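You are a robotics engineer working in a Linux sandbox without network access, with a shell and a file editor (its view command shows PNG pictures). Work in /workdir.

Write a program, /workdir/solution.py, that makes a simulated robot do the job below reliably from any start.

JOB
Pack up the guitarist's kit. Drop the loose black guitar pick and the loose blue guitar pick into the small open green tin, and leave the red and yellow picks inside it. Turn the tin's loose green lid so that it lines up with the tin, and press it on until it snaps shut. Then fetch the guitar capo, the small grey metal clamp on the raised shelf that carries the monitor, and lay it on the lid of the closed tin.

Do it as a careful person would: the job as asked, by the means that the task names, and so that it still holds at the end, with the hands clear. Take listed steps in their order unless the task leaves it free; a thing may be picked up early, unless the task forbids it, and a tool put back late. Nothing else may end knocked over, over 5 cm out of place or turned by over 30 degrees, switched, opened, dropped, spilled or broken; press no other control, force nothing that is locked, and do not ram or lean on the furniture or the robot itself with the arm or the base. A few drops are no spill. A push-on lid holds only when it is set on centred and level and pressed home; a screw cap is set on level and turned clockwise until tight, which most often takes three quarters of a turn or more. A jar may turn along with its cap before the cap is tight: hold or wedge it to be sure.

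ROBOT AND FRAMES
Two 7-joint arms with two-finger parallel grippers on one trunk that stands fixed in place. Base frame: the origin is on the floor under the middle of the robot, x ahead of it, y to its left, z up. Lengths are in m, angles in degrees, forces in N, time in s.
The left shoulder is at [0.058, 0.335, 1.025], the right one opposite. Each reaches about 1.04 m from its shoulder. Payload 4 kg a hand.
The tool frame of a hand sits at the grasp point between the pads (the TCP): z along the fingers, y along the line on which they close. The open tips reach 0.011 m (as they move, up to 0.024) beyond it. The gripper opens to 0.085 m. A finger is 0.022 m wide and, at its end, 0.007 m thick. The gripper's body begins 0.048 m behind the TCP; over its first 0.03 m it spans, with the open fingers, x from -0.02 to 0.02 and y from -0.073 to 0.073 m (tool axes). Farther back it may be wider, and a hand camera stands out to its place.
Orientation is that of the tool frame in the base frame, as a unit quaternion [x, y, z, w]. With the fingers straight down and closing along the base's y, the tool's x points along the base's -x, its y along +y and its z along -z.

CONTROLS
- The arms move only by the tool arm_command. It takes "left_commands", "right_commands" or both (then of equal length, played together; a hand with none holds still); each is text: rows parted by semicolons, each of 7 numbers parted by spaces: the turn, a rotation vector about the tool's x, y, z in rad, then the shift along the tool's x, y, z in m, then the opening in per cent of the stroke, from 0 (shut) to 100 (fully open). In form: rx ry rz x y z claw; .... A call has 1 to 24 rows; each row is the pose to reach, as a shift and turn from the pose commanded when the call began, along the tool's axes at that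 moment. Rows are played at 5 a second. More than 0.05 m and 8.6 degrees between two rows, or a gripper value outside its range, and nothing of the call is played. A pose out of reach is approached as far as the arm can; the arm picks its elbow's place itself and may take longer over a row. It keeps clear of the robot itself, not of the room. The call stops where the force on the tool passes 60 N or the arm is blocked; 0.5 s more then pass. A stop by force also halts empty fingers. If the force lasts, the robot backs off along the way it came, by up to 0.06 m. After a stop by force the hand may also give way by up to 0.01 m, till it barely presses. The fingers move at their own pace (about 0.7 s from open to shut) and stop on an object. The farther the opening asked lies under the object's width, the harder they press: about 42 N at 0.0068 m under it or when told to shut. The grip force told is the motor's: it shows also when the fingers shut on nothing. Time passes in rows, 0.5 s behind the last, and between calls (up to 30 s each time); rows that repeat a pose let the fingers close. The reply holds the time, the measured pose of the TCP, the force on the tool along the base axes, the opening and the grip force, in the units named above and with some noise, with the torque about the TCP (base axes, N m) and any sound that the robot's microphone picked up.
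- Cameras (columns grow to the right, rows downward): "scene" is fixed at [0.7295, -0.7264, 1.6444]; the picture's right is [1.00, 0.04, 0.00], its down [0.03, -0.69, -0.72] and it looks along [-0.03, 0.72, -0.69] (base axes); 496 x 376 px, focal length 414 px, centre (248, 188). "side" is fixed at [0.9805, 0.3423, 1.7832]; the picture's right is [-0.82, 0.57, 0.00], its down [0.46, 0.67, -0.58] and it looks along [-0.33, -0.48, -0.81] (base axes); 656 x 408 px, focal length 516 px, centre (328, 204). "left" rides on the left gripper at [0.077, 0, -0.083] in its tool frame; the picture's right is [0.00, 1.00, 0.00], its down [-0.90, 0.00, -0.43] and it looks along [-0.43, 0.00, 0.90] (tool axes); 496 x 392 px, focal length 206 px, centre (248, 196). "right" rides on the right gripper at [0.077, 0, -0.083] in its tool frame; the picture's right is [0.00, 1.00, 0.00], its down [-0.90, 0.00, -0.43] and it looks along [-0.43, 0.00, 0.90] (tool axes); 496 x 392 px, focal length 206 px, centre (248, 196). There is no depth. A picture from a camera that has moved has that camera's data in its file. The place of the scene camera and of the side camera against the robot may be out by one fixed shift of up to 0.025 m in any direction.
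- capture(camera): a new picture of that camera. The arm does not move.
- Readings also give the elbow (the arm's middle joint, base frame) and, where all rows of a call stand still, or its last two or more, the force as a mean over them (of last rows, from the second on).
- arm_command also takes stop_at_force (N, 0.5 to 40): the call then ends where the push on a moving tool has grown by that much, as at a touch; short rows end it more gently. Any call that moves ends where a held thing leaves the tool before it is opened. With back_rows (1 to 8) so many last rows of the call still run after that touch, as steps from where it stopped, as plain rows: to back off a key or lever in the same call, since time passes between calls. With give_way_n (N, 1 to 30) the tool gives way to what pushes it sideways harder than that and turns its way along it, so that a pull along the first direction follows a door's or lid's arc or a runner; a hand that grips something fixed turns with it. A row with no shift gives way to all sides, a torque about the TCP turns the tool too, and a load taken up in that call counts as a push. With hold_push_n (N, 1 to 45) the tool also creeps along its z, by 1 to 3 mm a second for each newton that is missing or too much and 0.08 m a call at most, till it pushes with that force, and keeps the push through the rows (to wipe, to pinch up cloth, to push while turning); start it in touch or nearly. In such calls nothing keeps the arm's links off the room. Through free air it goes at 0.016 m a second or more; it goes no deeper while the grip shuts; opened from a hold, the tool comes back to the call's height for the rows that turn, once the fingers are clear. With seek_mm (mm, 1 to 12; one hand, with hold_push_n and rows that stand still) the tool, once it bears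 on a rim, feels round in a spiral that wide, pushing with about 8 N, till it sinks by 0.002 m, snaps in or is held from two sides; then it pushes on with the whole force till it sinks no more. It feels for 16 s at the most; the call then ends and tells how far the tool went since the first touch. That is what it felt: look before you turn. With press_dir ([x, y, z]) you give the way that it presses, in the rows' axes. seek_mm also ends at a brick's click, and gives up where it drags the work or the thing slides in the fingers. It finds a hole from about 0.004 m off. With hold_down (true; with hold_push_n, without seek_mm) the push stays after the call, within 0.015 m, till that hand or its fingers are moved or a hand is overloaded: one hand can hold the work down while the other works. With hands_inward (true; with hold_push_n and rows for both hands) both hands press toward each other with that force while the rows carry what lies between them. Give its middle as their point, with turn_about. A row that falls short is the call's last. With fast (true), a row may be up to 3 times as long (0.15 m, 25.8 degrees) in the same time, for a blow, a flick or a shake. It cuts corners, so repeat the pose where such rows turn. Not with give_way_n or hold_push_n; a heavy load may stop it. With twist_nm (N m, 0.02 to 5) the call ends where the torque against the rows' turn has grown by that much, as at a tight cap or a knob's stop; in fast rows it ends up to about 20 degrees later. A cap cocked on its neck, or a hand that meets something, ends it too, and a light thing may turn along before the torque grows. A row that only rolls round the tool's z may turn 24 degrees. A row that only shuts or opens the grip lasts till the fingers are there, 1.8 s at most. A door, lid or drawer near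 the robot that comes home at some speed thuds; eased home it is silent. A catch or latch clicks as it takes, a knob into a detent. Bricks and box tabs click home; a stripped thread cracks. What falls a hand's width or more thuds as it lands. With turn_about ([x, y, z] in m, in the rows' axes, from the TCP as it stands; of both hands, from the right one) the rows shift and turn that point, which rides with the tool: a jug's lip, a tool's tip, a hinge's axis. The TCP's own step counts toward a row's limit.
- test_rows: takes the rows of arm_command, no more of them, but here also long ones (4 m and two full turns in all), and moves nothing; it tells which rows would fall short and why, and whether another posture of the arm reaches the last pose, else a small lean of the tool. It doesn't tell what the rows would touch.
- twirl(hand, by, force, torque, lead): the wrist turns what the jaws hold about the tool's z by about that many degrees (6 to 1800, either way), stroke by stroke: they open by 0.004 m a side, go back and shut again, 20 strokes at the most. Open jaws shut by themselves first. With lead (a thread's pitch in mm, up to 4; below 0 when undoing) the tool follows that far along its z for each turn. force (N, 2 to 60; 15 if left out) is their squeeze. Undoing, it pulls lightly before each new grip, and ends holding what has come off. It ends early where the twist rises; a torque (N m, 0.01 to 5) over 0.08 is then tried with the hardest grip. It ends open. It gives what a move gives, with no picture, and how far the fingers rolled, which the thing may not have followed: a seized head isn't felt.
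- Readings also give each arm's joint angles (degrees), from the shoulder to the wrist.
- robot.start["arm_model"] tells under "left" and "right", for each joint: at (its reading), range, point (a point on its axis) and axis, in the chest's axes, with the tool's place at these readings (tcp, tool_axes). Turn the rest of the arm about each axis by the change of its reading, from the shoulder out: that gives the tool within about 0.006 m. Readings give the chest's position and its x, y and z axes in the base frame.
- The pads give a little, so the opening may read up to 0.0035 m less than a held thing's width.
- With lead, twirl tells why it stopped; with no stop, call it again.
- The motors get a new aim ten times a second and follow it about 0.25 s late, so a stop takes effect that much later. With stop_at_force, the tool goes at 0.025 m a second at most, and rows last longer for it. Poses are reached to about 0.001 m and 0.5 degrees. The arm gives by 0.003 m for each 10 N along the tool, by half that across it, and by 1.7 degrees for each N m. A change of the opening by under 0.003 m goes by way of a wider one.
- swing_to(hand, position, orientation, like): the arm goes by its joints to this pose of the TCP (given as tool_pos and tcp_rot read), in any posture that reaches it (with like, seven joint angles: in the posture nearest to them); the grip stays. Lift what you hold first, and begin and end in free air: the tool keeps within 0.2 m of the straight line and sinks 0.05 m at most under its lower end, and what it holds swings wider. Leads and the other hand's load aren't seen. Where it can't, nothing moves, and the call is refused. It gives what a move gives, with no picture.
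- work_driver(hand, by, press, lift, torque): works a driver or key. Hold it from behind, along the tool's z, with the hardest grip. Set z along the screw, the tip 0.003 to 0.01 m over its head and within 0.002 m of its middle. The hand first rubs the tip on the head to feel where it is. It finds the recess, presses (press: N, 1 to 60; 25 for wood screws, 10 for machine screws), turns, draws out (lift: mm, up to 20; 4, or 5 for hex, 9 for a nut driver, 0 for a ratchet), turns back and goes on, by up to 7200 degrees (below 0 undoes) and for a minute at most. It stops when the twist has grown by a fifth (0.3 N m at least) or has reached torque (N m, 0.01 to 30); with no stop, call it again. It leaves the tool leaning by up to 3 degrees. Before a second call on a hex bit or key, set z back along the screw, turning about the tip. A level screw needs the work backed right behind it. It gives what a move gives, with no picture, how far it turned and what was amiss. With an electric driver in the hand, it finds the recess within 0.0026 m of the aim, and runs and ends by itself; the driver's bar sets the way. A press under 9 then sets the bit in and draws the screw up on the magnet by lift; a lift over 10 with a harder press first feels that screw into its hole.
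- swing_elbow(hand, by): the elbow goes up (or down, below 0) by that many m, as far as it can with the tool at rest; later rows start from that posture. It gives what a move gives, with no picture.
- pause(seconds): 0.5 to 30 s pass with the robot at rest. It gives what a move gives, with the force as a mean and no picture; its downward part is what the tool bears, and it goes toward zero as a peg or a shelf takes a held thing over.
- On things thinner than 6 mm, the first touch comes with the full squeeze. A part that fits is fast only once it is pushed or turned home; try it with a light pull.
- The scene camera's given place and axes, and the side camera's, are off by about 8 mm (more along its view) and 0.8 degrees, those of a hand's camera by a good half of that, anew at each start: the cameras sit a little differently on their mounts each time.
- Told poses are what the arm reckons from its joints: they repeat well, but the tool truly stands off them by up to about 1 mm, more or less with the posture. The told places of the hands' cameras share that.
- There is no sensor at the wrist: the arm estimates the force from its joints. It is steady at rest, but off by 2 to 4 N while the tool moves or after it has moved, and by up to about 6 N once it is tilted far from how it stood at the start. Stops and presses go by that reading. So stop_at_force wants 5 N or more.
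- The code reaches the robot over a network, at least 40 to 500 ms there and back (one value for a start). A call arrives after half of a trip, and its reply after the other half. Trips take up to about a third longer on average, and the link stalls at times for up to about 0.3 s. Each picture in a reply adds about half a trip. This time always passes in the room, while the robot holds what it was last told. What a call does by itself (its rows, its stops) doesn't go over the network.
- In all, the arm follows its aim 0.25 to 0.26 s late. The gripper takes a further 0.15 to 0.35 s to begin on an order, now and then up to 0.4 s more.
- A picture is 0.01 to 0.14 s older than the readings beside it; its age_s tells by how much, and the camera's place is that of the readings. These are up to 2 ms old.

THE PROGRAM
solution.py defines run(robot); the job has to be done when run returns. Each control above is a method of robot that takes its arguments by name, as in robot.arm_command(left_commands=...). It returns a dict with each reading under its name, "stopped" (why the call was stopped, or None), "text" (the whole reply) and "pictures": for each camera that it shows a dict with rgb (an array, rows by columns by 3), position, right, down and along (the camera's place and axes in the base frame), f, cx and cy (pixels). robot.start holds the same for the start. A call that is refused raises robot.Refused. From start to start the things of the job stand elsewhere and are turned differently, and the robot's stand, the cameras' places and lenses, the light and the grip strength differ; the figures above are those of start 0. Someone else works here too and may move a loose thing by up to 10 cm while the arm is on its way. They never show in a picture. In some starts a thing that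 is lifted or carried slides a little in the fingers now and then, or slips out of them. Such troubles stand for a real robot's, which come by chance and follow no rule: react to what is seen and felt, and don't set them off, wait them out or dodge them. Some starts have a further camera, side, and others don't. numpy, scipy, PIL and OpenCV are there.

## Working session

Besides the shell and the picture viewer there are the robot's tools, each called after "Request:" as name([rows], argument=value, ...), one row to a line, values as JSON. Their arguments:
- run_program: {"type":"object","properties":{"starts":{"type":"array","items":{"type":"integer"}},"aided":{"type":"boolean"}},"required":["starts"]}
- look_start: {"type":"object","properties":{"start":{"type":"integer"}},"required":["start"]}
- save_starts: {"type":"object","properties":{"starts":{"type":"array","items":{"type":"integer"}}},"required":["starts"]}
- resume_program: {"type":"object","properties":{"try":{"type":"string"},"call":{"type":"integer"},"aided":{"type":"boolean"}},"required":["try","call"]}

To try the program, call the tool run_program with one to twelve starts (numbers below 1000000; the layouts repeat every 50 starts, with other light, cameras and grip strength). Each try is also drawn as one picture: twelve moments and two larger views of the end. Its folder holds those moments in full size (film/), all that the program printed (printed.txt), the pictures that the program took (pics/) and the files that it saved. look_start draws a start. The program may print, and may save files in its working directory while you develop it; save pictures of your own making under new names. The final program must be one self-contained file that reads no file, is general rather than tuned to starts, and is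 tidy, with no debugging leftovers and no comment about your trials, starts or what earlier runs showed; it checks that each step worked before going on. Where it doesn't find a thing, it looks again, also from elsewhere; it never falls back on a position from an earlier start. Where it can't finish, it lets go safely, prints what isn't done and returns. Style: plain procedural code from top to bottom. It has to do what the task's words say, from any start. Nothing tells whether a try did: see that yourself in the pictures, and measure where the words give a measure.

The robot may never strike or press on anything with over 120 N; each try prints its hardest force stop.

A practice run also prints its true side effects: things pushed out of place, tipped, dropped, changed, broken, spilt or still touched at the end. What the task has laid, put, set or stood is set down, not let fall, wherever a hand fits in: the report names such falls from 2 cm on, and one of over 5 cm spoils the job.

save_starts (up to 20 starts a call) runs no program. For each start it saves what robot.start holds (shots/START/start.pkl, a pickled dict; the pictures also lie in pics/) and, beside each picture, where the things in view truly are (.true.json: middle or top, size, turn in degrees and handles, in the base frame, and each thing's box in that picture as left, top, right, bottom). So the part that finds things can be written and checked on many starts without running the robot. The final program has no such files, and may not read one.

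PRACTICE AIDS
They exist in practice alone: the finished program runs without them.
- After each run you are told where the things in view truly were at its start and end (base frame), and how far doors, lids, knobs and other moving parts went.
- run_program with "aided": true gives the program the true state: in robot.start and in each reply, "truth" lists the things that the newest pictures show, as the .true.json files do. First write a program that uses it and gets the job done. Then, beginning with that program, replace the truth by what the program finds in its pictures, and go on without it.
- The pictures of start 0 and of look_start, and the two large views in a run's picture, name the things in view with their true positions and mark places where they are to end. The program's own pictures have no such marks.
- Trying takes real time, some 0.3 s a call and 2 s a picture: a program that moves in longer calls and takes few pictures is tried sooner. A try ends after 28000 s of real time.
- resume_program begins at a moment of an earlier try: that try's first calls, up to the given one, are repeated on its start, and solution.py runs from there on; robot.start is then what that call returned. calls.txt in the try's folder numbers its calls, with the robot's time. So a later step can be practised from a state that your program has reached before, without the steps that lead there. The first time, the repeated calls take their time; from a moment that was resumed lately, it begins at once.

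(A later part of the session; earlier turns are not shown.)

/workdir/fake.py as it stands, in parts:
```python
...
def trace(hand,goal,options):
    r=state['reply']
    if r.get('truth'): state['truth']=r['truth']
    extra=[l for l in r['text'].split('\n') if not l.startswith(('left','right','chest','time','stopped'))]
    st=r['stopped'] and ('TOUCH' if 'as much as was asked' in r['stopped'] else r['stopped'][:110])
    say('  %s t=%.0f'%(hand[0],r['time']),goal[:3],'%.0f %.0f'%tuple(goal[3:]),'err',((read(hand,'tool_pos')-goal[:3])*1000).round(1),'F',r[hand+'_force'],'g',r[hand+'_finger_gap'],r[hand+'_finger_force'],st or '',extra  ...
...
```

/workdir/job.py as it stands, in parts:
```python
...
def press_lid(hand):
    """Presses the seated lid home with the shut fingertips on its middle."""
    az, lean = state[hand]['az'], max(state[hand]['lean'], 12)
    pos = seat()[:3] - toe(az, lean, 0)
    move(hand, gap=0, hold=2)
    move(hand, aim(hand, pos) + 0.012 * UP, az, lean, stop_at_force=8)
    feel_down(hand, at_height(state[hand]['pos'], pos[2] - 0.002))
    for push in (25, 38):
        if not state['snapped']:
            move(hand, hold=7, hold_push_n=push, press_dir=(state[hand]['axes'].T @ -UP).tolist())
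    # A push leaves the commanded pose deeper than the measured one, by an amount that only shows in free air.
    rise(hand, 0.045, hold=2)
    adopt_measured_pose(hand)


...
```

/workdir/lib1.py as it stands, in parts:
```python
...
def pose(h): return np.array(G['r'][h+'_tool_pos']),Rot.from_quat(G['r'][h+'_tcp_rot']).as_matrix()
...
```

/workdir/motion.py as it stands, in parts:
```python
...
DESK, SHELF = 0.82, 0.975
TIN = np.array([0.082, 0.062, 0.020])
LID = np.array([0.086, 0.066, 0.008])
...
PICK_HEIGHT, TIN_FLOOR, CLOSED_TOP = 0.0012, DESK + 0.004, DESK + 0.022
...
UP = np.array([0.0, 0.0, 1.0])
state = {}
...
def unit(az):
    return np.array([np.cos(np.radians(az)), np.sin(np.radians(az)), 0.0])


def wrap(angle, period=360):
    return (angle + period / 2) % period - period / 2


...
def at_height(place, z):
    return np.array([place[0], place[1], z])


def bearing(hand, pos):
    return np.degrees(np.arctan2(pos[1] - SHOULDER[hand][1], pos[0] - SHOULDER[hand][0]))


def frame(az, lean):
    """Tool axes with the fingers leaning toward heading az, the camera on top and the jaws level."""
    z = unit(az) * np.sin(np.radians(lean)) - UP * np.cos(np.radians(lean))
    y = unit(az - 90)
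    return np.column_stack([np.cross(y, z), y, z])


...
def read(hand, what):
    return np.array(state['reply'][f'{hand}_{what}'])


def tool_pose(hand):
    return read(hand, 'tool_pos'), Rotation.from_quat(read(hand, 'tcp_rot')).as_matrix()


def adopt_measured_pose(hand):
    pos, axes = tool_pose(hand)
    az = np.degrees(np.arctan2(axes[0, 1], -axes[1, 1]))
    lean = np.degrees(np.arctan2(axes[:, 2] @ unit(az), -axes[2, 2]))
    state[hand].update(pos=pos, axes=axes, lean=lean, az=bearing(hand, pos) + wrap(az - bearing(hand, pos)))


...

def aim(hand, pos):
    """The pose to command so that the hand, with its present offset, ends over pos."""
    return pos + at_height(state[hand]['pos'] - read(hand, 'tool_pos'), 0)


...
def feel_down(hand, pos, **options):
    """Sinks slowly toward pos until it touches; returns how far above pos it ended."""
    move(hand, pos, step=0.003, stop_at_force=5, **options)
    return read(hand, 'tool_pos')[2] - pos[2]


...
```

Request:
run_program(starts=[50,55,51,52,53,54], aided=true)

```text
start 50: the program ran to its end; ended at 414 s after 225 calls; force stops 0; side effects: pick tin was pushed out of place; picture: runs/018_start50/film.png
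truly, at the start (base frame, m): guitar pick middle [0.654, 0.041, 0.821], turned -76.0 degrees; pick tin middle [0.542, 0.092, 0.83], turned 4.0 degrees; guitar pick middle [0.542, 0.0, 0.821], turned -122.0 degrees; guitar capo middle [0.988, -0.308, 0.987], turned -93.0 degrees; tin lid middle [0.63, 0.2, 0.824], turned -90.0 degrees; guitar pick middle [0.542, 0.111, 0.825], turned 94.0 degrees; guitar pick middle [0.545, 0.075, 0.825], turned 94.0 degrees
truly, at the end (base frame, m): guitar pick middle [0.545, 0.002, 0.833], turned -138.0 degrees; pick tin middle [0.546, 0.0, 0.837], turned 3.0 degrees; guitar pick middle [0.546, 0.002, 0.834], turned -137.0 degrees; guitar capo middle [0.988, -0.308, 0.987], turned -93.0 degrees; tin lid middle [0.547, -0.008, 0.824], turned -177.0 degrees; gel wrist rest middle [0.596, -0.61, 0.828]; keypad zero key middle [0.71, -0.472, 0.827], slid to -0.0 (shut 0.0, open 0.002); keypad dot key middle [0.71, -0.499, 0.827], slid to -0.0 (shut 0.0, open 0.002); down arrow key middle [0.71, -0.421, 0.827], slid to -0.0 (shut 0.0, open 0.002); back arrow key middle [0.71, -0.403, 0.827], slid to -0.0 (shut 0.0, open 0.002); pop filter middle [0.378, -0.865, 1.02], turned to -0.0 degrees (shut 0.0, open -60.0); keypad enter key middle [0.719, -0.517, 0.827], slid to -0.0 (shut 0.0, open 0.002); second ctrl key middle [0.71, -0.376, 0.827], slid to -0.0 (shut 0.0, open 0.002); second fn key middle [0.71, -0.353, 0.827], slid to -0.0 (shut 0.0, open 0.002); up arrow key middle [0.728, -0.421, 0.827], slid to -0.0 (shut 0.0, open 0.002); menu key middle [0.71, -0.332, 0.827], slid to -0.0 (shut 0.0, open 0.002)
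truly, parts that move: forward arrow key slides from 0 (shut) to 2 (open) mm: -0 at the start, -0 to -0 on the way, -0 at the end; keypad zero key slides from 0 (shut) to 2 (open) mm: -0 at the start, -0 to -0 on the way, -0 at the end; down arrow key slides from 0 (shut) to 2 (open) mm: -0 at the start, -0 to -0 on the way, -0 at the end; back arrow key slides from 0 (shut) to 2 (open) mm: -0 at the start, -0 to -0 on the way, -0 at the end; keypad dot key slides from 0 (shut) to 2 (open) mm: -0 at the start, -0 to -0 on the way, -0 at the end; second ctrl key slides from 0 (shut) to 2 (open) mm: -0 at the start, -0 to -0 on the way, -0 at the end; pop filter turns from 0 (shut) to -60 (open) degrees: -0 at the start, -0 to -0 on the way, -0 at the end; second fn key slides from 0 (shut) to 2 (open) mm: -0 at the start, -0 to -0 on the way, -0 at the end
Not done: lid pressed on, capo on the lid

start 55: the program ran to its end; ended at 219 s after 119 calls; force stops 0; side effects: none; picture: runs/018_start55/film.png
truly, at the start (base frame, m): guitar pick middle [0.523, -0.075, 0.821], turned -90.0 degrees; pick tin middle [0.79, -0.012, 0.83], turned -30.0 degrees; guitar pick middle [0.785, 0.122, 0.821], turned 137.0 degrees; guitar capo middle [0.988, -0.308, 0.987], turned -93.0 degrees; tin lid middle [0.63, 0.2, 0.824], turned -90.0 degrees
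truly, at the end (base frame, m): guitar pick middle [0.792, -0.014, 0.826], turned -157.0 degrees; pick tin middle [0.791, -0.014, 0.83], turned -30.0 degrees; guitar pick middle [0.791, -0.014, 0.827], turned 155.0 degrees; guitar capo middle [0.797, -0.011, 0.852], turned -79.0 degrees; tin lid middle [0.791, -0.014, 0.838], turned -30.0 degrees; gel wrist rest middle [0.596, -0.61, 0.828]; keypad zero key middle [0.71, -0.472, 0.827], slid to -0.0 (shut 0.0, open 0.002); forward arrow key middle [0.71, -0.44, 0.827], slid to -0.0 (shut 0.0, open 0.002); pop filter middle [0.378, -0.865, 1.02], turned to -0.0 degrees (shut 0.0, open -60.0); down arrow key middle [0.71, -0.421, 0.827], slid to -0.0 (shut 0.0, open 0.002); back arrow key middle [0.71, -0.403, 0.827], slid to -0.0 (shut 0.0, open 0.002); second ctrl key middle [0.71, -0.376, 0.827], slid to -0.0 (shut 0.0, open 0.002); keypad enter key middle [0.719, -0.517, 0.827], slid to -0.0 (shut 0.0, open 0.002); second fn key middle [0.71, -0.353, 0.827], slid to -0.0 (shut 0.0, open 0.002); keypad one key middle [0.728, -0.462, 0.827], slid to -0.0 (shut 0.0, open 0.002); up arrow key middle [0.728, -0.421, 0.827], slid to -0.0 (shut 0.0, open 0.002)
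truly, parts that move: forward arrow key slides from 0 (shut) to 2 (open) mm: -0 at the start, -0 to -0 on the way, -0 at the end; keypad zero key slides from 0 (shut) to 2 (open) mm: -0 at the start, -0 to -0 on the way, -0 at the end; down arrow key slides from 0 (shut) to 2 (open) mm: -0 at the start, -0 to -0 on the way, -0 at the end; back arrow key slides from 0 (shut) to 2 (open) mm: -0 at the start, -0 to -0 on the way, -0 at the end; keypad dot key slides from 0 (shut) to 2 (open) mm: -0 at the start, -0 to -0 on the way, -0 at the end; second ctrl key slides from 0 (shut) to 2 (open) mm: -0 at the start, -0 to -0 on the way, -0 at the end; second fn key slides from 0 (shut) to 2 (open) mm: -0 at the start, -0 to -0 on the way, -0 at the end; pop filter turns from 0 (shut) to -60 (open) degrees: -0 at the start, -0 to -0 on the way, -0 at the end
Done.

start 51: the program ran to its end; ended at 213 s after 141 calls; force stops 0; side effects: none; picture: runs/018_start51/film.png
truly, at the start (base frame, m): guitar pick middle [0.621, -0.009, 0.821], turned -82.0 degrees; pick tin middle [0.559, 0.043, 0.83], turned 155.0 degrees; guitar pick middle [0.757, 0.148, 0.821], turned 14.0 degrees; guitar capo middle [0.988, -0.308, 0.987], turned -93.0 degrees; tin lid middle [0.63, 0.2, 0.824], turned -90.0 degrees; guitar pick middle [0.549, 0.026, 0.825], turned -115.0 degrees; guitar pick middle [0.565, 0.059, 0.825], turned -115.0 degrees
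truly, at the end (base frame, m): guitar pick middle [0.563, 0.042, 0.826], turned -143.0 degrees; pick tin middle [0.561, 0.043, 0.83], turned 154.0 degrees; guitar pick middle [0.559, 0.044, 0.826], turned -27.0 degrees; guitar capo middle [0.563, 0.047, 0.852], turned -64.0 degrees; tin lid middle [0.561, 0.043, 0.838], turned 154.0 degrees; gel wrist rest middle [0.596, -0.61, 0.828]; pop filter middle [0.378, -0.865, 1.02], turned to -0.0 degrees (shut 0.0, open -60.0); second ctrl key middle [0.71, -0.376, 0.827], slid to -0.0 (shut 0.0, open 0.002); second fn key middle [0.71, -0.353, 0.827], slid to -0.0 (shut 0.0, open 0.002); menu key middle [0.71, -0.332, 0.827], slid to -0.0 (shut 0.0, open 0.002); second shift key middle [0.728, -0.364, 0.827], slid to -0.0 (shut 0.0, open 0.002); second alt key middle [0.71, -0.309, 0.827], slid to -0.0 (shut 0.0, open 0.002); instant print middle [0.825, 0.472, 0.981], turned -86.0 degrees; slash key middle [0.728, -0.33, 0.827], slid to -0.0 (shut 0.0, open 0.002)
truly, parts that move: forward arrow key slides from 0 (shut) to 2 (open) mm: -0 at the start, -0 to -0 on the way, -0 at the end; keypad zero key slides from 0 (shut) to 2 (open) mm: -0 at the start, -0 to -0 on the way, -0 at the end; down arrow key slides from 0 (shut) to 2 (open) mm: -0 at the start, -0 to -0 on the way, -0 at the end; back arrow key slides from 0 (shut) to 2 (open) mm: -0 at the start, -0 to -0 on the way, -0 at the end; keypad dot key slides from 0 (shut) to 2 (open) mm: -0 at the start, -0 to -0 on the way, -0 at the end; second ctrl key slides from 0 (shut) to 2 (open) mm: -0 at the start, -0 to -0 on the way, -0 at the end; pop filter turns from 0 (shut) to -60 (open) degrees: -0 at the start, -0 to -0 on the way, -0 at the end; second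 fn key slides from 0 (shut) to 2 (open) mm: -0 at the start, -0 to -0 on the way, -0 at the end
Done.

start 52: the program ran to its end; ended at 188 s after 104 calls; force stops 0; side effects: none; picture: runs/018_start52/film.png
truly, at the start (base frame, m): guitar pick middle [0.536, -0.061, 0.821], turned 127.0 degrees; pick tin middle [0.82, 0.108, 0.83], turned -32.0 degrees; guitar pick middle [0.746, -0.056, 0.821], turned -87.0 degrees; guitar capo middle [0.988, -0.308, 0.987], turned -93.0 degrees; tin lid middle [0.63, 0.2, 0.824], turned -90.0 degrees
truly, at the end (base frame, m): guitar pick middle [0.819, 0.109, 0.826], turned 169.0 degrees; pick tin middle [0.822, 0.107, 0.83], turned -32.0 degrees; guitar pick middle [0.821, 0.105, 0.827], turned -16.0 degrees; guitar capo middle [0.824, 0.11, 0.852], turned -69.0 degrees; tin lid middle [0.822, 0.107, 0.838], turned -33.0 degrees; gel wrist rest middle [0.596, -0.61, 0.828]; keypad zero key middle [0.71, -0.472, 0.827], slid to -0.0 (shut 0.0, open 0.002); pop filter middle [0.378, -0.865, 1.02], turned to -0.0 degrees (shut 0.0, open -60.0); forward arrow key middle [0.71, -0.44, 0.827], slid to -0.0 (shut 0.0, open 0.002); down arrow key middle [0.71, -0.421, 0.827], slid to -0.0 (shut 0.0, open 0.002); back arrow key middle [0.71, -0.403, 0.827], slid to -0.0 (shut 0.0, open 0.002); second ctrl key middle [0.71, -0.376, 0.827], slid to -0.0 (shut 0.0, open 0.002); keypad enter key middle [0.719, -0.517, 0.827], slid to -0.0 (shut 0.0, open 0.002); second fn key middle [0.71, -0.353, 0.827], slid to -0.0 (shut 0.0, open 0.002); keypad one key middle [0.728, -0.462, 0.827], slid to -0.0 (shut 0.0, open 0.002); keypad two key middle [0.728, -0.481, 0.827], slid to -0.0 (shut 0.0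, open 0.002)
truly, parts that move: forward arrow key slides from 0 (shut) to 2 (open) mm: -0 at the start, -0 to -0 on the way, -0 at the end; keypad zero key slides from 0 (shut) to 2 (open) mm: -0 at the start, -0 to -0 on the way, -0 at the end; down arrow key slides from 0 (shut) to 2 (open) mm: -0 at the start, -0 to -0 on the way, -0 at the end; back arrow key slides from 0 (shut) to 2 (open) mm: -0 at the start, -0 to -0 on the way, -0 at the end; second ctrl key slides from 0 (shut) to 2 (open) mm: -0 at the start, -0 to -0 on the way, -0 at the end; pop filter turns from 0 (shut) to -60 (open) degrees: -0 at the start, -0 to -0 on the way, -0 at the end; second fn key slides from 0 (shut) to 2 (open) mm: -0 at the start, -0 to -0 on the way, -0 at the end; keypad enter key slides from 0 (shut) to 2 (open) mm: -0 at the start, -0 to -0 on the way, -0 at the end
Done.

start 53: the program ran to its end; ended at 193 s after 123 calls; force stops 0; side effects: none; picture: runs/018_start53/film.png
truly, at the start (base frame, m): guitar pick middle [0.754, 0.016, 0.821], turned -174.0 degrees; pick tin middle [0.737, -0.06, 0.83], turned 130.0 degrees; guitar pick middle [0.657, 0.281, 0.821], turned 22.0 degrees; guitar capo middle [0.988, -0.358, 0.987], turned -93.0 degrees; tin lid middle [0.63, 0.15, 0.824], turned -90.0 degrees
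truly, at the end (base frame, m): guitar pick middle [0.742, -0.056, 0.826], turned 133.0 degrees; pick tin middle [0.737, -0.06, 0.83], turned 131.0 degrees; guitar pick middle [0.736, -0.06, 0.826], turned 22.0 degrees; guitar capo middle [0.74, -0.058, 0.852], turned -80.0 degrees; tin lid middle [0.737, -0.06, 0.838], turned -49.0 degrees; gel wrist rest middle [0.596, -0.66, 0.828]; menu key middle [0.71, -0.382, 0.827], slid to -0.0 (shut 0.0, open 0.002); second alt key middle [0.71, -0.359, 0.827], slid to -0.0 (shut 0.0, open 0.002); second shift key middle [0.728, -0.414, 0.827], slid to -0.0 (shut 0.0, open 0.002); slash key middle [0.728, -0.38, 0.827], slid to -0.0 (shut 0.0, open 0.002); dot key middle [0.728, -0.361, 0.827], slid to -0.0 (shut 0.0, open 0.002); comma key middle [0.728, -0.343, 0.827], slid to -0.0 (shut 0.0, open 0.002); instant print middle [0.825, 0.422, 0.981], turned -86.0 degrees; space key middle [0.71, -0.293, 0.827], slid to -0.0 (shut 0.0, open 0.002); quote key middle [0.746, -0.389, 0.827], slid to -0.0 (shut 0.0, open 0.002); letter m key middle [0.728, -0.325, 0.827], slid to -0.0 (shut 0.0, open 0.002)
truly, parts that move: back arrow key slides from 0 (shut) to 2 (open) mm: -0 at the start, -0 to -0 on the way, -0 at the end; second ctrl key slides from 0 (shut) to 2 (open) mm: -0 at the start, -0 to -0 on the way, -0 at the end; down arrow key slides from 0 (shut) to 2 (open) mm: -0 at the start, -0 to -0 on the way, -0 at the end; forward arrow key slides from 0 (shut) to 2 (open) mm: -0 at the start, -0 to -0 on the way, -0 at the end; second fn key slides from 0 (shut) to 2 (open) mm: -0 at the start, -0 to -0 on the way, -0 at the end; menu key slides from 0 (shut) to 2 (open) mm: -0 at the start, -0 to -0 on the way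, -0 at the end; keypad zero key slides from 0 (shut) to 2 (open) mm: -0 at the start, -0 to -0 on the way, -0 at the end; second alt key slides from 0 (shut) to 2 (open) mm: -0 at the start, -0 to -0 on the way, -0 at the end
Done.

start 54: the program ran to its end; ended at 112 s after 60 calls; force stops 0; side effects: none; picture: runs/018_start54/film.png
truly, at the start (base frame, m): guitar pick middle [0.593, -0.007, 0.821], turned 127.0 degrees; pick tin middle [0.766, 0.043, 0.83], turned 180.0 degrees; guitar pick middle [0.581, 0.055, 0.821], turned -40.0 degrees; guitar capo middle [0.988, -0.258, 0.987], turned -93.0 degrees; tin lid middle [0.63, 0.25, 0.824], turned -90.0 degrees
truly, at the end (base frame, m): guitar pick middle [0.766, 0.042, 0.826], turned 157.0 degrees; pick tin middle [0.766, 0.043, 0.83], turned 180.0 degrees; guitar pick middle [0.764, 0.043, 0.827], turned -22.0 degrees; guitar capo middle [0.988, -0.258, 0.987], turned -93.0 degrees; tin lid middle [0.63, 0.25, 0.824], turned -90.0 degrees; gel wrist rest middle [0.596, -0.56, 0.828]; pop filter middle [0.378, -0.815, 1.02], turned to -0.0 degrees (shut 0.0, open -60.0); keypad zero key middle [0.71, -0.422, 0.827], slid to -0.0 (shut 0.0, open 0.002); keypad enter key middle [0.719, -0.467, 0.827], slid to -0.0 (shut 0.0, open 0.002); back arrow key middle [0.71, -0.353, 0.827], slid to -0.0 (shut 0.0, open 0.002); second ctrl key middle [0.71, -0.326, 0.827], slid to -0.0 (shut 0.0, open 0.002); second fn key middle [0.71, -0.303, 0.827], slid to -0.0 (shut 0.0, open 0.002); instant print middle [0.825, 0.522, 0.981], turned -86.0 degrees; menu key middle [0.71, -0.282, 0.827], slid to -0.0 (shut 0.0, open 0.002)
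truly, parts that move: pop filter turns from 0 (shut) to -60 (open) degrees: -0 at the start, -0 to -0 on the way, -0 at the end; keypad dot key slides from 0 (shut) to 2 (open) mm: -0 at the start, -0 to -0 on the way, -0 at the end; keypad zero key slides from 0 (shut) to 2 (open) mm: -0 at the start, -0 to -0 on the way, -0 at the end; forward arrow key slides from 0 (shut) to 2 (open) mm: -0 at the start, -0 to -0 on the way, -0 at the end; down arrow key slides from 0 (shut) to 2 (open) mm: -0 at the start, -0 to -0 on the way, -0 at the end; keypad enter key slides from 0 (shut) to 2 (open) mm: -0 at the start, -0 to -0 on the way, -0 at the end; back arrow key slides from 0 (shut) to 2 (open) mm: -0 at the start, -0 to -0 on the way, -0 at the end; keypad three key slides from 0 (shut) to 2 (open) mm: -0 at the start, -0 to -0 on the way, -0 at the end
Not done: lid pressed on, capo on the lid
```

```bash
cd /workdir; ./sm.py '018*'; grep -A200 -m1 '^LID' runs/018_start50/trace.txt | cut -c1-170 | grep -v lookouts | head -50; echo; tail -12 runs/018_start54/trace.txt; grep 'saw tin' runs/018_start54/trace.txt
```

```text
018_start50 t=414 looks 62 pbla+ c+ pblu+ c+ L s s snap- L L S:tin L S:tin L S:tin L S:tin L S:tin L S:tin L S:tin L S:tin L S:tin L S:tin | Not done: lid pressed on, capo on the lid
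018_start51 t=213 looks 38 pbla+ c+ pblu+ c+ L s s s s s s snap+ Sh C laid+ | Done.
018_start52 t=188 looks 24 pbla+ c+ pblu+ c+ L s snap+ Sh C laid+ | Done.
018_start53 t=193 looks 25 pbla- pbla+ c+ pblu- pblu- pblu+ c+ L s snap+ Sh C laid+ | Done.
018_start54 t=112 looks 14 pbla+ c+ pblu- pblu+ c+ L0 | Not done: lid pressed on, capo on the lid
018_start55 t=219 looks 26 pbla+ c+ pblu+ c+ L L s snap+ Sh C laid+ | Done.
LID ('left', np.float64(-0.15625), np.float64(-87.03125), 12)
  r t=91 [0.5446 0.0964 0.9   ] 42 17 err [ 0.2 -0.2  0.3] F [-0.4, -0.4, 1.8] g 0.0701 0.0   
  r t=96 [ 0.4  -0.46  1.1 ] 0 15 err [-2.3  0.6 -2.3] F [-1.0, -0.7, 0.3] g 0.0701 0.0   
  l t=99 [0.5437 0.0946 0.89  ] -87 12 err [-0.7 -0.2  0.6] F [1.0, -0.6, 0.5] g 0.0853 0.0   
  l t=101 [0.5437 0.0946 0.8719] -87 12 err [-1.3 -0.6  0.5] F [1.5, 0.8, 1.0] g 0.0853 0.0   
LOOK 12 left inspect
   saw tin [  0.5445   0.0888   0.84   -87.0938] off [-0.5 -2.2] z 0.0 turn -0.1 tilt 0
  l t=102 [0.5437 0.0946 0.89  ] -87 12 err [-1.   0.   0.7] F [1.1, 1.1, 0.1] g 0.0853 0.0   
  l t=106 [0.6284 0.2017 0.89  ] -0 12 err [-0.3 -0.4  0.5] F [2.2, -0.7, 0.7] g 0.0853 0.1   
  l t=106 [0.6284 0.2017 0.8749] -0 12 err [-0.4 -0.6  0.5] F [1.4, -1.1, -0.1] g 0.0853 0.0   
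LOOK 13 left inspect
   saw lid [ 0.6308  0.1994  0.8286 -0.2188] off [ 0.8 -0.6] z 1.6 turn -0.2 tilt 0
  l t=108 [0.6305 0.2    0.8549] -0 12 err [-1.1 -1.2  0.3] F [1.6, 0.2, 2.0] g 0.0784 0.2   {'stop_at_force': 8}
  l t=110 [0.6305 0.2    0.8399] -0 12 err [-0.1 -1.1  0.3] F [0.7, -0.2, 1.0] g 0.0784 0.0   {'stop_at_force': 5}
  l t=112 [0.6305 0.2    0.8399] -0 12 err [-0.2 -1.1  0.5] F [0.3, -0.2, 1.4] g 0.066 22.9   
  l t=114 [0.6305 0.2    0.8739] -0 12 err [-0.2 -0.6  0.4] F [0.2, 0.2, 1.2] g 0.066 22.6   
  l t=117 [0.5397 0.1834 0.8739] -87 12 err [-0.1 -0.7  0.7] F [1.5, 0.3, 0.7] g 0.066 22.5   
LOOK 14 left bring_lid
   saw lid [  0.5393   0.1819   0.8605 -87.1562] off [-0.7 -2.1] z -1.5 turn -0.2 tilt 0
   saw tin [  0.5442   0.0901   0.84   -87.0938] off [-0.8 -0.9] z 0.0 turn -0.1 tilt 0
  l t=119 [0.5444 0.0895 0.8659] -87 12 err [-1.  -1.  -0.1] F [0.3, 0.3, 1.1] g 0.066 22.9   
LOOK 15 left seat_lid
   saw lid [  0.5433   0.0879   0.8515 -86.9688] off [-0.7 -1.1] z -1.5 turn 0.0 tilt 0
  l t=121 [0.5456 0.0904 0.8659] -87 12 err [-0.6 -0.2  0.2] F [0.0, 1.5, -0.1] g 0.066 23.1   
LOOK 16 left seat_lid
   saw lid [  0.5446   0.0896   0.8514 -87.0938] off [-0.4 -1.4] z -2.6 turn -0.1 tilt 0
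  l t=123 [0.5455 0.0895 0.8659] -87 12 err [-0.8 -0.5  0.1] F [-0.2, 1.3, 0.3] g 0.066 23.1   
  l t=125 [0.5455 0.0895 0.8535] -87 12 err [-0.1 -0.5  5.7] F [1.1, 0.0, 1.8] g 0.066 22.8 TOUCH  {'stop_at_force': 5}
  l t=126 [0.5454 0.089  0.8562] -87 12 err [ 0.  -0.3  2.4] F [-0.2, 0.4, 5.1] g 0.066 22.8   
LOOK 17 left seat_lid
   saw lid [  0.5451   0.0885   0.8456 -87.0755] off [-0.9 -1.5] z -1.4 turn -0.1 tilt 1
SEAT 0 0 0 [  0.5451   0.0885   0.8456 -87.0755]
  l t=128 [0.5455 0.0895 0.8659] -87 12 err [-0.3  0.   0.8] F [0.9, 0.1, 0.2] g 0.066 22.9   
LOOK 18 left seat_lid
   saw lid [  0.5446   0.0895   0.8527 -87.013 ] off [-0.4 -0.5] z -2.3 turn -0.0 tilt 1
  l t=129 [0.5454 0.0887 0.8659] -86 12 err [-0.2 -0.2  0.3] F [1.5, 0.1, 0.7] g 0.066 22.7   
  l t=131 [0.5454 0.0887 0.8522] -86 12 err [-0.8 -0.4  6.4] F [0.7, -0.8, 1.6] g 0.066 22.7 TOUCH  {'stop_at_force': 5}
  l t=132 [0.5446 0.0883 0.8556] -87 12 err [0.4 0.1 2.2] F [0.7, -0.1, 4.8] g 0.066 22.7   
LOOK 19 left seat_lid
   saw lid [  0.5447   0.088    0.8451 -86.5367] off [-0.3 -1. ] z -1.9 turn 0.5 tilt 2
SEAT 0 0 0.8 [  0.5447   0.088    0.8451 -86.5367]
  l t=134 [0.5446 0.0883 0.8556] -87 12 err [ 0.3 -0.2  0.3] F [0.9, -0.7, 0.5] g 0.0784 0.0   
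  l t=135 [0.5446 0.0883 0.8856] -87 12 err [0.8 0.3 0.7] F [0.0, -0.8, 0.6] g 0.0784 0.0   
  l t=138 [0.5446 0.0883 0.8856] -87 12 err [0.  0.8 0.3] F [0.6, -0.3, 0.5] g 0.0 16.5   
  l t=139 [0.5448 0.0823 0.8799] -87 12 err [ 0.7  0.5 -0.6] F [-0.7, 0.5, 1.0] g 0.0 17.0   {'stop_at_force': 8}
  l t=140 [0.5448 0.0823 0.8659] -87 12 err [0.2 0.3 4. ] F [-0.6, 0.0, 2.7] g 0.0 13.1 TOUCH  {'stop_at_force': 5}
  l t=143 [0.545  0.0826 0.8699] -87 12 err [ 1.6 -1.3 -1.6] F [-4.9, 2.3, 24.9] g 0.0 13.3   {'hold_push_n': 25}
  l t=145 [0.5466 0.0813 0.8683] -87 12 err [ 1.4 -1.1 -0.3] F [-6.8, 0.5, 37.2] g 0.0 13.0   {'hold_push_n': 38}
  l t=146 [0.548  0.0802 0.913 ] -87 12 err [ -2.2   2.4 -23.8] F [-0.1, 0.4, 0.5] g 0.0 16.7   
SNAP False

  l t=97 [0.7685 0.0405 0.878 ] -23 17 err [-0.2  0.2  0.1] F [0.1, 1.0, -1.5] g 0.0251 5.2   
  l t=100 [0.7685 0.0405 0.857 ] -23 17 err [-0.3 -0.  -0.4] F [0.3, -0.6, -0.8] g 0.0251 4.6   {'stop_at_force': 5}
CARRIED blue True
  l t=101 [0.7685 0.0405 0.857 ] -23 17 err [-0.4 -0.1 -0.4] F [0.7, -2.1, -0.7] g 0.0316 0.0   
  l t=102 [0.7685 0.0405 0.895 ] -23 17 err [ 0.4  0.2 -0.5] F [0.3, -0.2, -2.3] g 0.0313 0.0   
  l t=104 [0.7685 0.0405 0.895 ] -23 17 err [-0.4  0.5 -0.1] F [1.8, -0.4, -0.3] g 0.0704 0.0   
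LOOK 13 left stow_pick
   saw tin [  0.7658   0.0423   0.84   -90.7812] off [-0.2 -0.7] z 0.0 turn -0.8 tilt 0
INTIN [(0.98, 'blue')]
LID None
  l t=107 [0.7685 0.0405 0.9   ] -23 17 err [ 0.2 -0.1 -0.6] F [1.1, -0.1, -0.3] g 0.0704 0.0   
  l t=112 [0.4  0.46 1.1 ] -0 15 err [ 1.1 -0.8  0.2] F [0.6, 0.1, -0.7] g 0.0704 0.0   
   saw tin [  0.7668   0.0432   0.84   -89.6875] off [0.8 0.2] z 0.0 turn 0.3 tilt 0
   saw tin [  0.7654   0.0418   0.84   -89.8125] off [-0.6 -1.2] z 0.0 turn 0.2 tilt 0
   saw tin [ 0.7657  0.0428  0.84   89.6875] off [-0.3 -0.2] z 0.0 turn -0.3 tilt 0
   saw tin [ 0.7653  0.0419  0.84   89.75  ] off [-0.7 -1.1] z 0.0 turn -0.2 tilt 0
   saw tin [  0.7658   0.0423   0.84   -90.7812] off [-0.2 -0.7] z 0.0 turn -0.8 tilt 0
```

```bash
cd /workdir; grep -A200 -m1 '^SNAP' runs/018_start50/trace.txt | cut -c1-170 | head -60
```

```text
SNAP False
LID ('right', np.float64(92.90625), np.float64(92.90625), 12)
  l t=147 [0.5458 0.0826 0.9   ] -87 12 err [ 0.1  0.2 -0.3] F [-0.6, -0.6, 0.5] g 0.0 16.5   
  l t=151 [0.4  0.46 1.1 ] -0 15 err [-0.2  0.4  0.1] F [0.8, -1.1, 0.4] g 0.0 16.3   
  r t=155 [0.5445 0.088  0.8919] 93 12 err [-2.4  1.4  0.5] F [-0.1, 0.5, 1.4] g 0.0849 0.0   
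LOOK 20 right inspect
   saw lid [  0.5428   0.0942   0.8454 -87.1562] off [-2.2  5.2] z -2.6 turn -0.2 tilt 4
  r t=157 [0.5452 0.092  0.8723] 93 12 err [-2.7  1.   0. ] F [1.6, -0.4, 1.4] g 0.0781 0.1   {'stop_at_force': 8}
  r t=159 [0.5452 0.092  0.8573] 93 12 err [-2.8  1.3  0.3] F [0.9, -0.1, 1.3] g 0.0781 0.1   {'stop_at_force': 5}
  r t=161 [0.5452 0.092  0.8573] 93 12 err [-2.9  1.3  0.3] F [0.9, -0.2, 1.7] g 0.066 22.7   
  r t=162 [0.5452 0.092  0.8739] 93 12 err [-3.3  0.9  1. ] F [0.9, 0.1, 1.5] g 0.066 23.3   
  r t=164 [ 0.5493 -0.0059  0.8739] 93 12 err [-2.8  1.1  0.6] F [1.1, 0.8, 0.5] g 0.066 23.1   
LOOK 21 right bring_lid
   saw lid None 
  r t=167 [ 0.5493 -0.0059  0.82  ] 93 12 err [-3.   1.5 23.7] F [0.9, 0.9, 2.3] g 0.066 22.4 TOUCH  {'stop_at_force': 5}
  r t=169 [ 0.5463 -0.0044  0.8437] 93 12 err [0. 0. 0.] F [1.6, 0.2, 1.3] g 0.0825 0.1   
  r t=170 [ 0.5463 -0.0044  0.89  ] 93 12 err [ 0.2 -1.   0.3] F [0.8, 0.2, 0.4] g 0.0825 0.0   
LID ('right', np.float64(92.84375), np.float64(92.90625), 12)
  r t=171 [0.5445 0.088  0.89  ] 93 12 err [-0.4 -0.3  0.7] F [0.9, 1.0, 0.3] g 0.0853 0.2   
  r t=172 [0.5445 0.088  0.8719] 93 12 err [ 0.1 -1.   0.9] F [-0.4, -0.8, 0.9] g 0.0853 0.1   
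LOOK 22 right inspect
   saw tin [  0.5407   0.0947   0.84   -87.2812] off [-2.3  1.7] z 0.0 turn -0.3 tilt 0
  r t=173 [0.5428 0.0934 0.8923] 93 12 err [-0.1 -1.   0.6] F [-0.7, 0.2, 1.4] g 0.0853 0.1   
LOOK 23 right inspect
   saw lid [  0.5406   0.0926   0.835  -87.0312] off [ -6.4 100.6] z 8.0 turn -0.0 tilt 0
  r t=176 [0.5408 0.0929 0.8619] 93 12 err [-0.5 -0.8  0.3] F [0.5, -0.4, -0.3] g 0.0784 0.0   {'stop_at_force': 8}
  r t=178 [0.5408 0.0929 0.8469] 93 12 err [ 0.  -0.2  0.7] F [-0.8, 0.1, 1.6] g 0.0784 0.0   {'stop_at_force': 5}
  r t=180 [0.5408 0.0929 0.8469] 93 12 err [ 0.  -0.2  0.7] F [-0.8, -0.7, 2.2] g 0.062 13.5   
  r t=181 [0.5408 0.0929 0.8739] 93 12 err [-0.2 -0.3  1.2] F [0.2, 0.3, 0.7] g 0.062 13.7   
  r t=183 [0.5452 0.     0.8739] 93 12 err [-0.  -1.   0.4] F [1.0, 0.3, 0.3] g 0.062 14.0   
LOOK 24 right bring_lid
   saw lid [ 0.5442 -0.0015  0.8601 92.9062] off [-2.8  6.5] z 33.1 turn -0.1 tilt 0
  r t=186 [0.5452 0.     0.82  ] 93 12 err [ 0.4 -0.5 34.9] F [0.1, -0.6, 1.0] g 0.062 13.4 TOUCH  {'stop_at_force': 5}
  r t=187 [ 0.5456 -0.0005  0.8549] 93 12 err [0.  0.  0.1] F [0.8, -1.1, 0.4] g 0.0784 0.0   
  r t=188 [ 0.5456 -0.0005  0.89  ] 93 12 err [-0.2 -0.3 -0.7] F [0.5, -0.7, 0.5] g 0.0784 0.0   
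SEARCH tin
  r t=189 [ 0.5456 -0.0005  0.9   ] 93 12 err [-0.3 -0.2  0.1] F [0.4, 1.6, 0.8] g 0.0784 0.1   
  r t=192 [ 0.4  -0.46  1.1 ] 0 15 err [-1.6 -1.6  0.4] F [0.4, 0.4, 1.1] g 0.0784 0.0   
  l t=195 [0.52  0.12  0.955] -30 20 err [ 0.7  0.1 -0.7] F [1.4, -0.7, 0.7] g 0.0849 0.1   
LOOK 25 left lookouts
   saw tin [  0.548   -0.0053   0.84   -87.6562] off [ 2.  -5.3] z -7.0 turn -0.7 tilt 0
LID ('right', np.float64(92.96875), np.float64(92.34375), 12)
  l t=199 [0.4  0.46 1.1 ] -0 15 err [0.  0.  0.1] F [0.9, -1.9, 0.6] g 0.0849 0.1   
  r t=202 [ 0.5481 -0.0061  0.89  ] 92 12 err [-0.2  1.  -0.5] F [-0.6, 0.3, 1.5] g 0.0853 0.0   
  r t=203 [ 0.5481 -0.0061  0.8719] 92 12 err [-0.4 -0.5 -0.4] F [-0.4, 2.0, 1.2] g 0.0853 0.1   
LOOK 26 right inspect
SEARCH tin
  r t=205 [ 0.5481 -0.0061  0.89  ] 92 12 err [-0.5 -0.1 -0.1] F [0.4, 0.2, 1.7] g 0.0853 0.1   
  r t=208 [ 0.47  -0.03   0.955] 0 25 err [-0.6  0.1 -0.1] F [0.1, 0.0, -0.1] g 0.0853 0.0   
LOOK 27 right lookouts
  r t=210 [ 0.58  -0.03   0.955] 0 25 err [-0.1 -0.2 -0.2] F [-0.9, -0.1, -0.2] g 0.0853 0.0   
LOOK 28 right lookouts
  r t=215 [ 0.4  -0.46  1.1 ] 0 15 err [ 0.1  0.6 -1. ] F [0.0, -1.0, 1.3] g 0.0853 0.1   
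  l t=218 [0.52  0.12  0.955] -30 20 err [ 0.4  0.  -0.9] F [2.0, 0.6, 2.0] g 0.0849 0.2   
LOOK 29 left lookouts
   saw tin [  0.5477  -0.0051   0.84   -87.5   ] off [ 1.7 -5.1] z -7.0 turn -0.5 tilt 0
LID ('right', np.float64(92.96875), np.float64(92.5), 12)
  l t=222 [0.4  0.46 1.1 ] -0 15 err [-0.3 -1.1 -1.6] F [1.3, 0.2, 1.9] g 0.0849 0.1   
  r t=226 [ 0.5477 -0.0059  0.89  ] 92 12 err [ 0.  -0.6  0. ] F [-0.4, -1.4, 0.3] g 0.0853 0.1   
  r t=228 [ 0.5477 -0.0059  0.8719] 92 12 err [-0.6  0.5 -0.9] F [0.3, -0.4, 1.7] g 0.0853 0.1   
```

```bash
cd /workdir; grep -A200 -m1 '^LID' runs/018_start51/trace.txt | cut -c1-170 | grep -E 'SEAT|saw|TOUCH|snap|SNAP' | head -50; ls; grep -n -i seek *.py | head
```

```text
   saw tin [ 0.562   0.0414  0.84   63.625 ] off [ 1.  -0.6] z 0.0 turn -0.4 tilt 0
   saw lid [ 0.6305  0.1999  0.8272 -0.25  ] off [ 0.5 -0.1] z 0.2 turn -0.2 tilt 0
   saw lid [   0.6056    0.1264    0.8609 -116.4375] off [ 0.6 -0.6] z -1.1 turn -0.4 tilt 0
   saw tin [ 0.5619  0.0417  0.84   63.5   ] off [ 0.9 -0.3] z 0.0 turn -0.5 tilt 0
   saw lid [   0.5619    0.041     0.8552 -116.25  ] off [-0.1 -2. ] z 1.2 turn -0.2 tilt 0
  l t=121 [0.5625 0.0426 0.8497] -116 12 err [ 0.4  0.2 10.2] F [0.1, -0.1, 1.5] g 0.0661 21.2 TOUCH  {'stop_at_force': 5}
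   saw lid [   0.5632    0.0418    0.8484 -116.0742] off [ 0.2 -1.2] z 1.4 turn -0.1 tilt 0
SEAT 0 0 0 [   0.5632    0.0418    0.8484 -116.0742]
   saw lid [   0.5616    0.0415    0.8543 -116.3242] off [-0.4 -1.5] z 1.3 turn -0.3 tilt 0
  l t=127 [0.5629 0.0424 0.8506] -115 12 err [-0.2 -0.1  9.1] F [0.8, -0.4, 0.4] g 0.0661 20.8 TOUCH  {'stop_at_force': 5}
   saw lid [   0.563     0.0411    0.8485 -115.6533] off [-0.  -1.9] z 1.5 turn -0.7 tilt 0
SEAT 0 0 0.8 [   0.563     0.0411    0.8485 -115.6533]
   saw lid [   0.5628    0.0412    0.8554 -115.9033] off [-0.2 -1.8] z 1.4 turn -0.9 tilt 0
   saw lid [   0.5623    0.0413    0.854  -116.3125] off [ 0.3 -0.7] z -0.0 turn -0.3 tilt 0
   saw lid [   0.5615    0.0412    0.8532 -116.125 ] off [0.5 0.2] z -0.8 turn -0.1 tilt 0
  l t=136 [0.561  0.0404 0.8517] -117 12 err [-0.4 -0.1  8.2] F [-0.5, 0.6, 0.7] g 0.0661 20.3 TOUCH  {'stop_at_force': 5}
   saw lid [   0.5618    0.0408    0.8471 -116.171 ] off [ 0.8 -0.2] z 0.1 turn -0.2 tilt 0
SEAT 1 0 0 [   0.5618    0.0408    0.8471 -116.171 ]
   saw lid [   0.5617    0.0409    0.8532 -115.9835] off [ 0.7 -0.1] z -0.8 turn 0.0 tilt 0
   saw lid [   0.5626    0.0414    0.8534 -116.75  ] off [ 0.6 -0.6] z 0.4 turn -0.8 tilt 0
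  l t=144 [0.5616 0.0427 0.8515] -116 12 err [-0.4 -0.5  8.3] F [0.3, 1.2, 0.7] g 0.0661 20.5 TOUCH  {'stop_at_force': 5}
   saw lid [   0.5616    0.0419    0.8477 -116.704 ] off [-0.4 -1.1] z 0.7 turn -0.7 tilt 0
SEAT -1 0 0 [   0.5616    0.0419    0.8477 -116.704 ]
   saw lid [   0.5621    0.0418    0.8549 -116.6415] off [-0.9 -2.2] z 1.9 turn -0.6 tilt 0
   saw lid [   0.5622    0.0413    0.8547 -116.25  ] off [-0.8 -1.7] z 1.7 turn -0.2 tilt 0
  l t=151 [0.5631 0.0416 0.8502] -117 12 err [0.2 0.4 9.3] F [0.1, 0.9, 1.0] g 0.0661 20.6 TOUCH  {'stop_at_force': 5}
   saw lid [   0.5642    0.0417    0.8476 -116.421 ] off [ 0.2 -0.3] z 0.6 turn -0.4 tilt 0
SEAT 0 1 0 [   0.5642    0.0417    0.8476 -116.421 ]
   saw lid [   0.5632    0.0407    0.8547 -116.3585] off [-0.8 -1.3] z 0.7 turn -0.4 tilt 0
   saw lid [   0.5622    0.0419    0.8535 -116.1875] off [ 0.2 -1.1] z -0.5 turn -0.2 tilt 0
   saw lid [   0.5611    0.0423    0.8535 -116.375 ] off [ 0.1 -0.7] z -0.5 turn -0.4 tilt 0
  l t=160 [0.5598 0.0423 0.8514] -116 12 err [ 0.6 -0.2  7.8] F [0.3, 0.6, 0.3] g 0.0661 21.1 TOUCH  {'stop_at_force': 5}
   saw lid [   0.5604    0.0427    0.8439 -116.7666] off [ 0.4 -0.3] z -0.1 turn -0.8 tilt 0
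SEAT 0 -1 0 [   0.5604    0.0427    0.8439 -116.7666]
  l t=171 [0.5602 0.037  0.8659] -116 12 err [ 0.2 -1.5  0.4] F [-4.4, 3.3, 26.1] g 0.0 11.3  ['heard: snap'] {'hold_push_n': 25}
SNAP True
   saw closed tin [ 0.5615  0.0433  0.842  63.0625] off [0.5 0.3] z 0.0 turn -0.9 tilt 0
   saw capo [  0.9876  -0.31     0.991  356.0625] off [-0.4 -2. ] z -9.0 turn -0.9 tilt 2
   saw closed tin [ 0.5639  0.0449  0.842  63.3125] off [2.9 1.9] z 0.0 turn -0.7 tilt 0
  r t=206 [0.5402 0.0339 0.8561] 25 55 err [-0.4  0.1  3.7] F [0.3, 2.3, 1.4] g 0.0739 20.9 TOUCH  {'stop_at_force': 5}
   saw capo [ 0.5637  0.0456  0.858  26.0625] off [ 0.7 -1.4] z -6.0 turn 0.1 tilt 2
__pycache__
aid.py
build.sh
cal.pkl
cal2.pkl
core.py
data.py
e1.py
e2.py
e3.py
e4.py
e5.py
e6.py
e7.py
e8.py
e9.py
ev.py
fake.py
fakevision.py
job.py
job_aided.py
lib0.py
lib1.py
lib2.py
log.sh
mont.py
motion.py
motion_aided.py
mounts.pkl
o10.txt
o9.txt
pics
res.sh
rows.pkl
runs
seeing.py
shots
show.py
sm.py
solution.py
start0
t1.py
t10.py
t11.py
t12.py
t2.py
t3.py
t4.py
t5.py
t6.py
t7.py
t8.py
t9.py
tab.py
tab2.py
tab3.py
truth.py
v
e9.py:12:        move(hand,hold=1,hold_push_n=8,seek_mm=4,press_dir=[float(v) for v in -state[hand]['axes'][2]]); z2=read(hand,'tool_pos')[2]
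```

```bash
cd /workdir; python3 - <<'E'
s=open('motion.py').read()
old=s[s.index("def adopt_measured_pose"):s.index("def aim(")]
new='''def adopt(hand, pos, axes):
    """Takes this as the pose that the hand was last told."""
    az = np.degrees(np.arctan2(axes[0, 1], -axes[1, 1]))
    lean = np.degrees(np.arctan2(axes[:, 2] @ unit(az), -axes[2, 2]))
    state[hand].update(pos=pos, axes=axes, lean=lean, az=bearing(hand, pos) + wrap(az - bearing(hand, pos)))


def play(hand, poses, **options):
    """Leads a hand through poses (position, axes). Returns why it was stopped, or None."""
    arm = state[hand]
    for first in range(0, len(poses), 24):
        part = poses[first:first + 24]
        rows = [[*Rotation.from_matrix(arm['axes'].T @ axes).as_rotvec(), *(arm['axes'].T @ (pos - arm['pos'])),
                 min(100, arm['gap'] / 0.000851)] for pos, axes in part]
        text = ';'.join(' '.join(f'{value:.5f}' for value in row) for row in rows)
        state['reply'] = state['robot'].arm_command(**{f'{hand}_commands': text}, **options)
        trace(hand, part[-1], options)#DEBUG
        state['snapped'] |= 'snap' in state['reply']['text']
        if state['reply']['stopped'] or 'hold_push_n' in options:
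            adopt(hand, *tool_pose(hand))
            return state['reply']['stopped']
        adopt(hand, *part[-1])
    return None


def move(hand, pos=None, az=None, lean=None, gap=None, step=0.04, hold=0, **options):
    """Goes straight to a pose; what is left out stays. Returns why it was stopped, or None."""
    arm = state[hand]
    start = np.array([*arm['pos'], arm['az'], arm['lean']])
    goal = np.array([*(arm['pos'] if pos is None else pos), arm['az'] if az is None else az, arm['lean'] if lean is None else lean])
    goal[3] = bearing(hand, goal) + wrap(goal[3] - bearing(hand, goal))
    arm['gap'] = arm['gap'] if gap is None else gap
    change = goal - start
    count = int(np.ceil(max(0.5, np.linalg.norm(change[:3]) / step, np.linalg.norm(change[3:]) / 7.5)))
    way = [start + change * min(1, (i + 1) / count) for i in range(count + hold)]
    return play(hand, [(pose[:3], frame(*pose[3:])) for pose in way], **options)


'''
s=s.replace(old,new)
open('motion.py','w').write(s)
j=open('job.py').read()
j=j.replace("adopt_measured_pose(hand)","adopt(hand, *tool_pose(hand))")
open('job.py','w').write(j)
f=open('fake.py').read()
f=f.replace("    r=state['reply']\n    if r.get('truth')","    r=state['reply']; ax=goal[1]; az=np.degrees(np.arctan2(ax[0,1],-ax[1,1])); goal=np.array([*goal[0],az,np.degrees(np.arctan2(ax[:,2]@unit(az),-ax[2,2]))])\n    if r.get('truth')")
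open('fake.py','w').write(f)
E
cat > e10.py <<'E'

def truth(hand):
    t=state['robot'].capture(camera=hand)['truth']
    out={}
    for x in t:
        if x['name'] in('pick tin','tin lid'): out[x['name']]=(np.array([*x['centre'][:2],x['foot_top_z'][1],x['yaw']-90]),x['tilt'])
    return out
def hook(hand, lid, goal):
    arm=state[hand]
    ahead,left=unit(arm['az']),unit(arm['az']+90)
    corner=-LID[0]/2*ahead-LID[1]/2*left-LID[2]*UP
    poses=[]
    for shift,up,tilt in ((-4,4,1),(-4,0,1),(-4,-3.5,1),(-4,-3.5,1),(-1.5,-3.5,1),(1,-3.5,1),(3,-3.5,1),(3.2,-3.5,.8),(3.4,-3.5,.6),(3.6,-3.5,.4),(3.8,-3.5,.2),(4,-3.5,0),(4,-3.5,0)):
        turn=Rotation.from_rotvec(tilt*(0.085*ahead-0.065*left)).as_matrix()
        at=at_height(goal[:3]+corner,DESK+TIN[2])+(shift*(ahead+left)+up*UP)/1000
        poses.append((at+turn@(arm['pos']-lid[:3]-corner),turn@arm['axes']))
    return play(hand,poses,stop_at_force=9)
def run(robot):
    state.update(robot=robot,reply=robot.start,snapped=False)
    hand='left' if read('left','finger_force')>5 else 'right'
    state[hand]={'gap':0.055}; adopt(hand,*tool_pose(hand)); lean=round(state[hand]['lean']/5-0.4)*5+2
    move(hand,lean=lean,hold=1)
    top=state[hand]['pos'][2]
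    tr=truth(hand); tin=tr['pick tin'][0]
    for du,dv,dt in ((0,0,0),(2,0,0),(-2,0,0),(0,2,0),(0,-2,0),(2,2,0),(-2,-2,0),(0,0,2),(0,0,-2),(1.5,-1.5,1.5),(-1.5,1.5,-1.5),(0,0,3.5),(0,0,-3.5),(3,3,0),(-3,-3,0)):
        tr=truth(hand); tin=tr['pick tin'][0] if 'pick tin' in tr else tin; lid=tr['tin lid'][0]
        az=state[hand]['az']
        goal=tin+[*(du*unit(az)+dv*unit(az+90))/1000,dt]
        move(hand,state[hand]['pos']+at_height(goal-lid,0),az+wrap(goal[3]-lid[3],180),lean,hold=1)
        tr=truth(hand); lid=tr['tin lid'][0]; z0=read(hand,'tool_pos')[2]-lid[2]
        st=hook(hand,lid,goal)
        z1=read(hand,'tool_pos')[2]-z0; f1=read(hand,'force')[2]
        feel_down(hand,at_height(state[hand]['pos'],z0+CLOSED_TOP-0.003))
        t2=truth(hand)
        if 'pick tin' in t2: moved=(t2['pick tin'][0]-tin)*[1000,1000,1000,1]
        else: moved=None; tin=t2['tin lid'][0]
        print((du,dv,dt),'stop',bool(st),'z %.4f F %.1f -> %.4f'%(z1,f1,read(hand,'tool_pos')[2]-z0),'lid',t2['tin lid'],'tin moved',moved,state['snapped'])
        if state['snapped']: return
        move(hand,at_height(state[hand]['pos'],top),lean=lean,step=0.004,hold=1)
E
cat motion.py fake.py e10.py > solution.py; grep -n '' runs/018_start51/calls.txt | awk -F'[ :]' '1' | grep -E ' 1(1[0-9])\.' | cut -c1-100 | head -12; grep -B3 -A3 -m1 seat_lid runs/018_start51/trace.txt | cut -c1-120;  grep -B3 -A1 -m1 seat_lid runs/018_start55/trace.txt | cut -c1-120; head -3 runs/018_start55/calls.txt | cut -c1-200
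```

```text
61:61 111.5 s arm_command
62:62 115.5 s arm_command
63:63 115.7 s capture
64:64 117.9 s arm_command
65:65 118.0 s capture
66:66 119.5 s arm_command
   saw lid [   0.6056    0.1264    0.8609 -116.4375] off [ 0.6 -0.6] z -1.1 turn -0.4 tilt 0
   saw tin [ 0.5619  0.0417  0.84   63.5   ] off [ 0.9 -0.3] z 0.0 turn -0.5 tilt 0
  l t=118 [0.5623 0.0421 0.8659] -116 12 err [-0.9  0.1  0.6] F [-0.1, -0.3, 0.7] g 0.0661 21.0   
LOOK 15 left seat_lid
   saw lid [   0.5619    0.041     0.8552 -116.25  ] off [-0.1 -2. ] z 1.2 turn -0.2 tilt 0
  l t=120 [0.5625 0.0426 0.8659] -116 12 err [-1.1 -0.2  0.3] F [-0.2, -0.3, 0.6] g 0.0661 20.0   
  l t=121 [0.5625 0.0426 0.8497] -116 12 err [ 0.4  0.2 10.2] F [0.1, -0.1, 1.5] g 0.0661 21.2 TOUCH  {'stop_at_force': 
   saw lid [ 0.7419 -0.1008  0.8621 59.7187] off [0.9 0.2] z 1.1 turn -0.3 tilt 0
   saw tin [ 0.7926 -0.013   0.84   59.4688] off [1.6 1. ] z 0.0 turn -0.5 tilt 0
  r t=157 [ 0.7906 -0.016   0.8671] 60 27 err [-1.3 -1.  -2.5] F [1.7, 2.1, -0.9] g 0.066 26.9   
LOOK 17 right seat_lid
   saw lid [ 0.7913 -0.0151  0.8526 59.7187] off [ 1.3 -0.1] z -0.4 turn -0.3 tilt 0
1 5.5 s arm_command
2 6.4 s arm_command
3 12.1 s arm_command
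```

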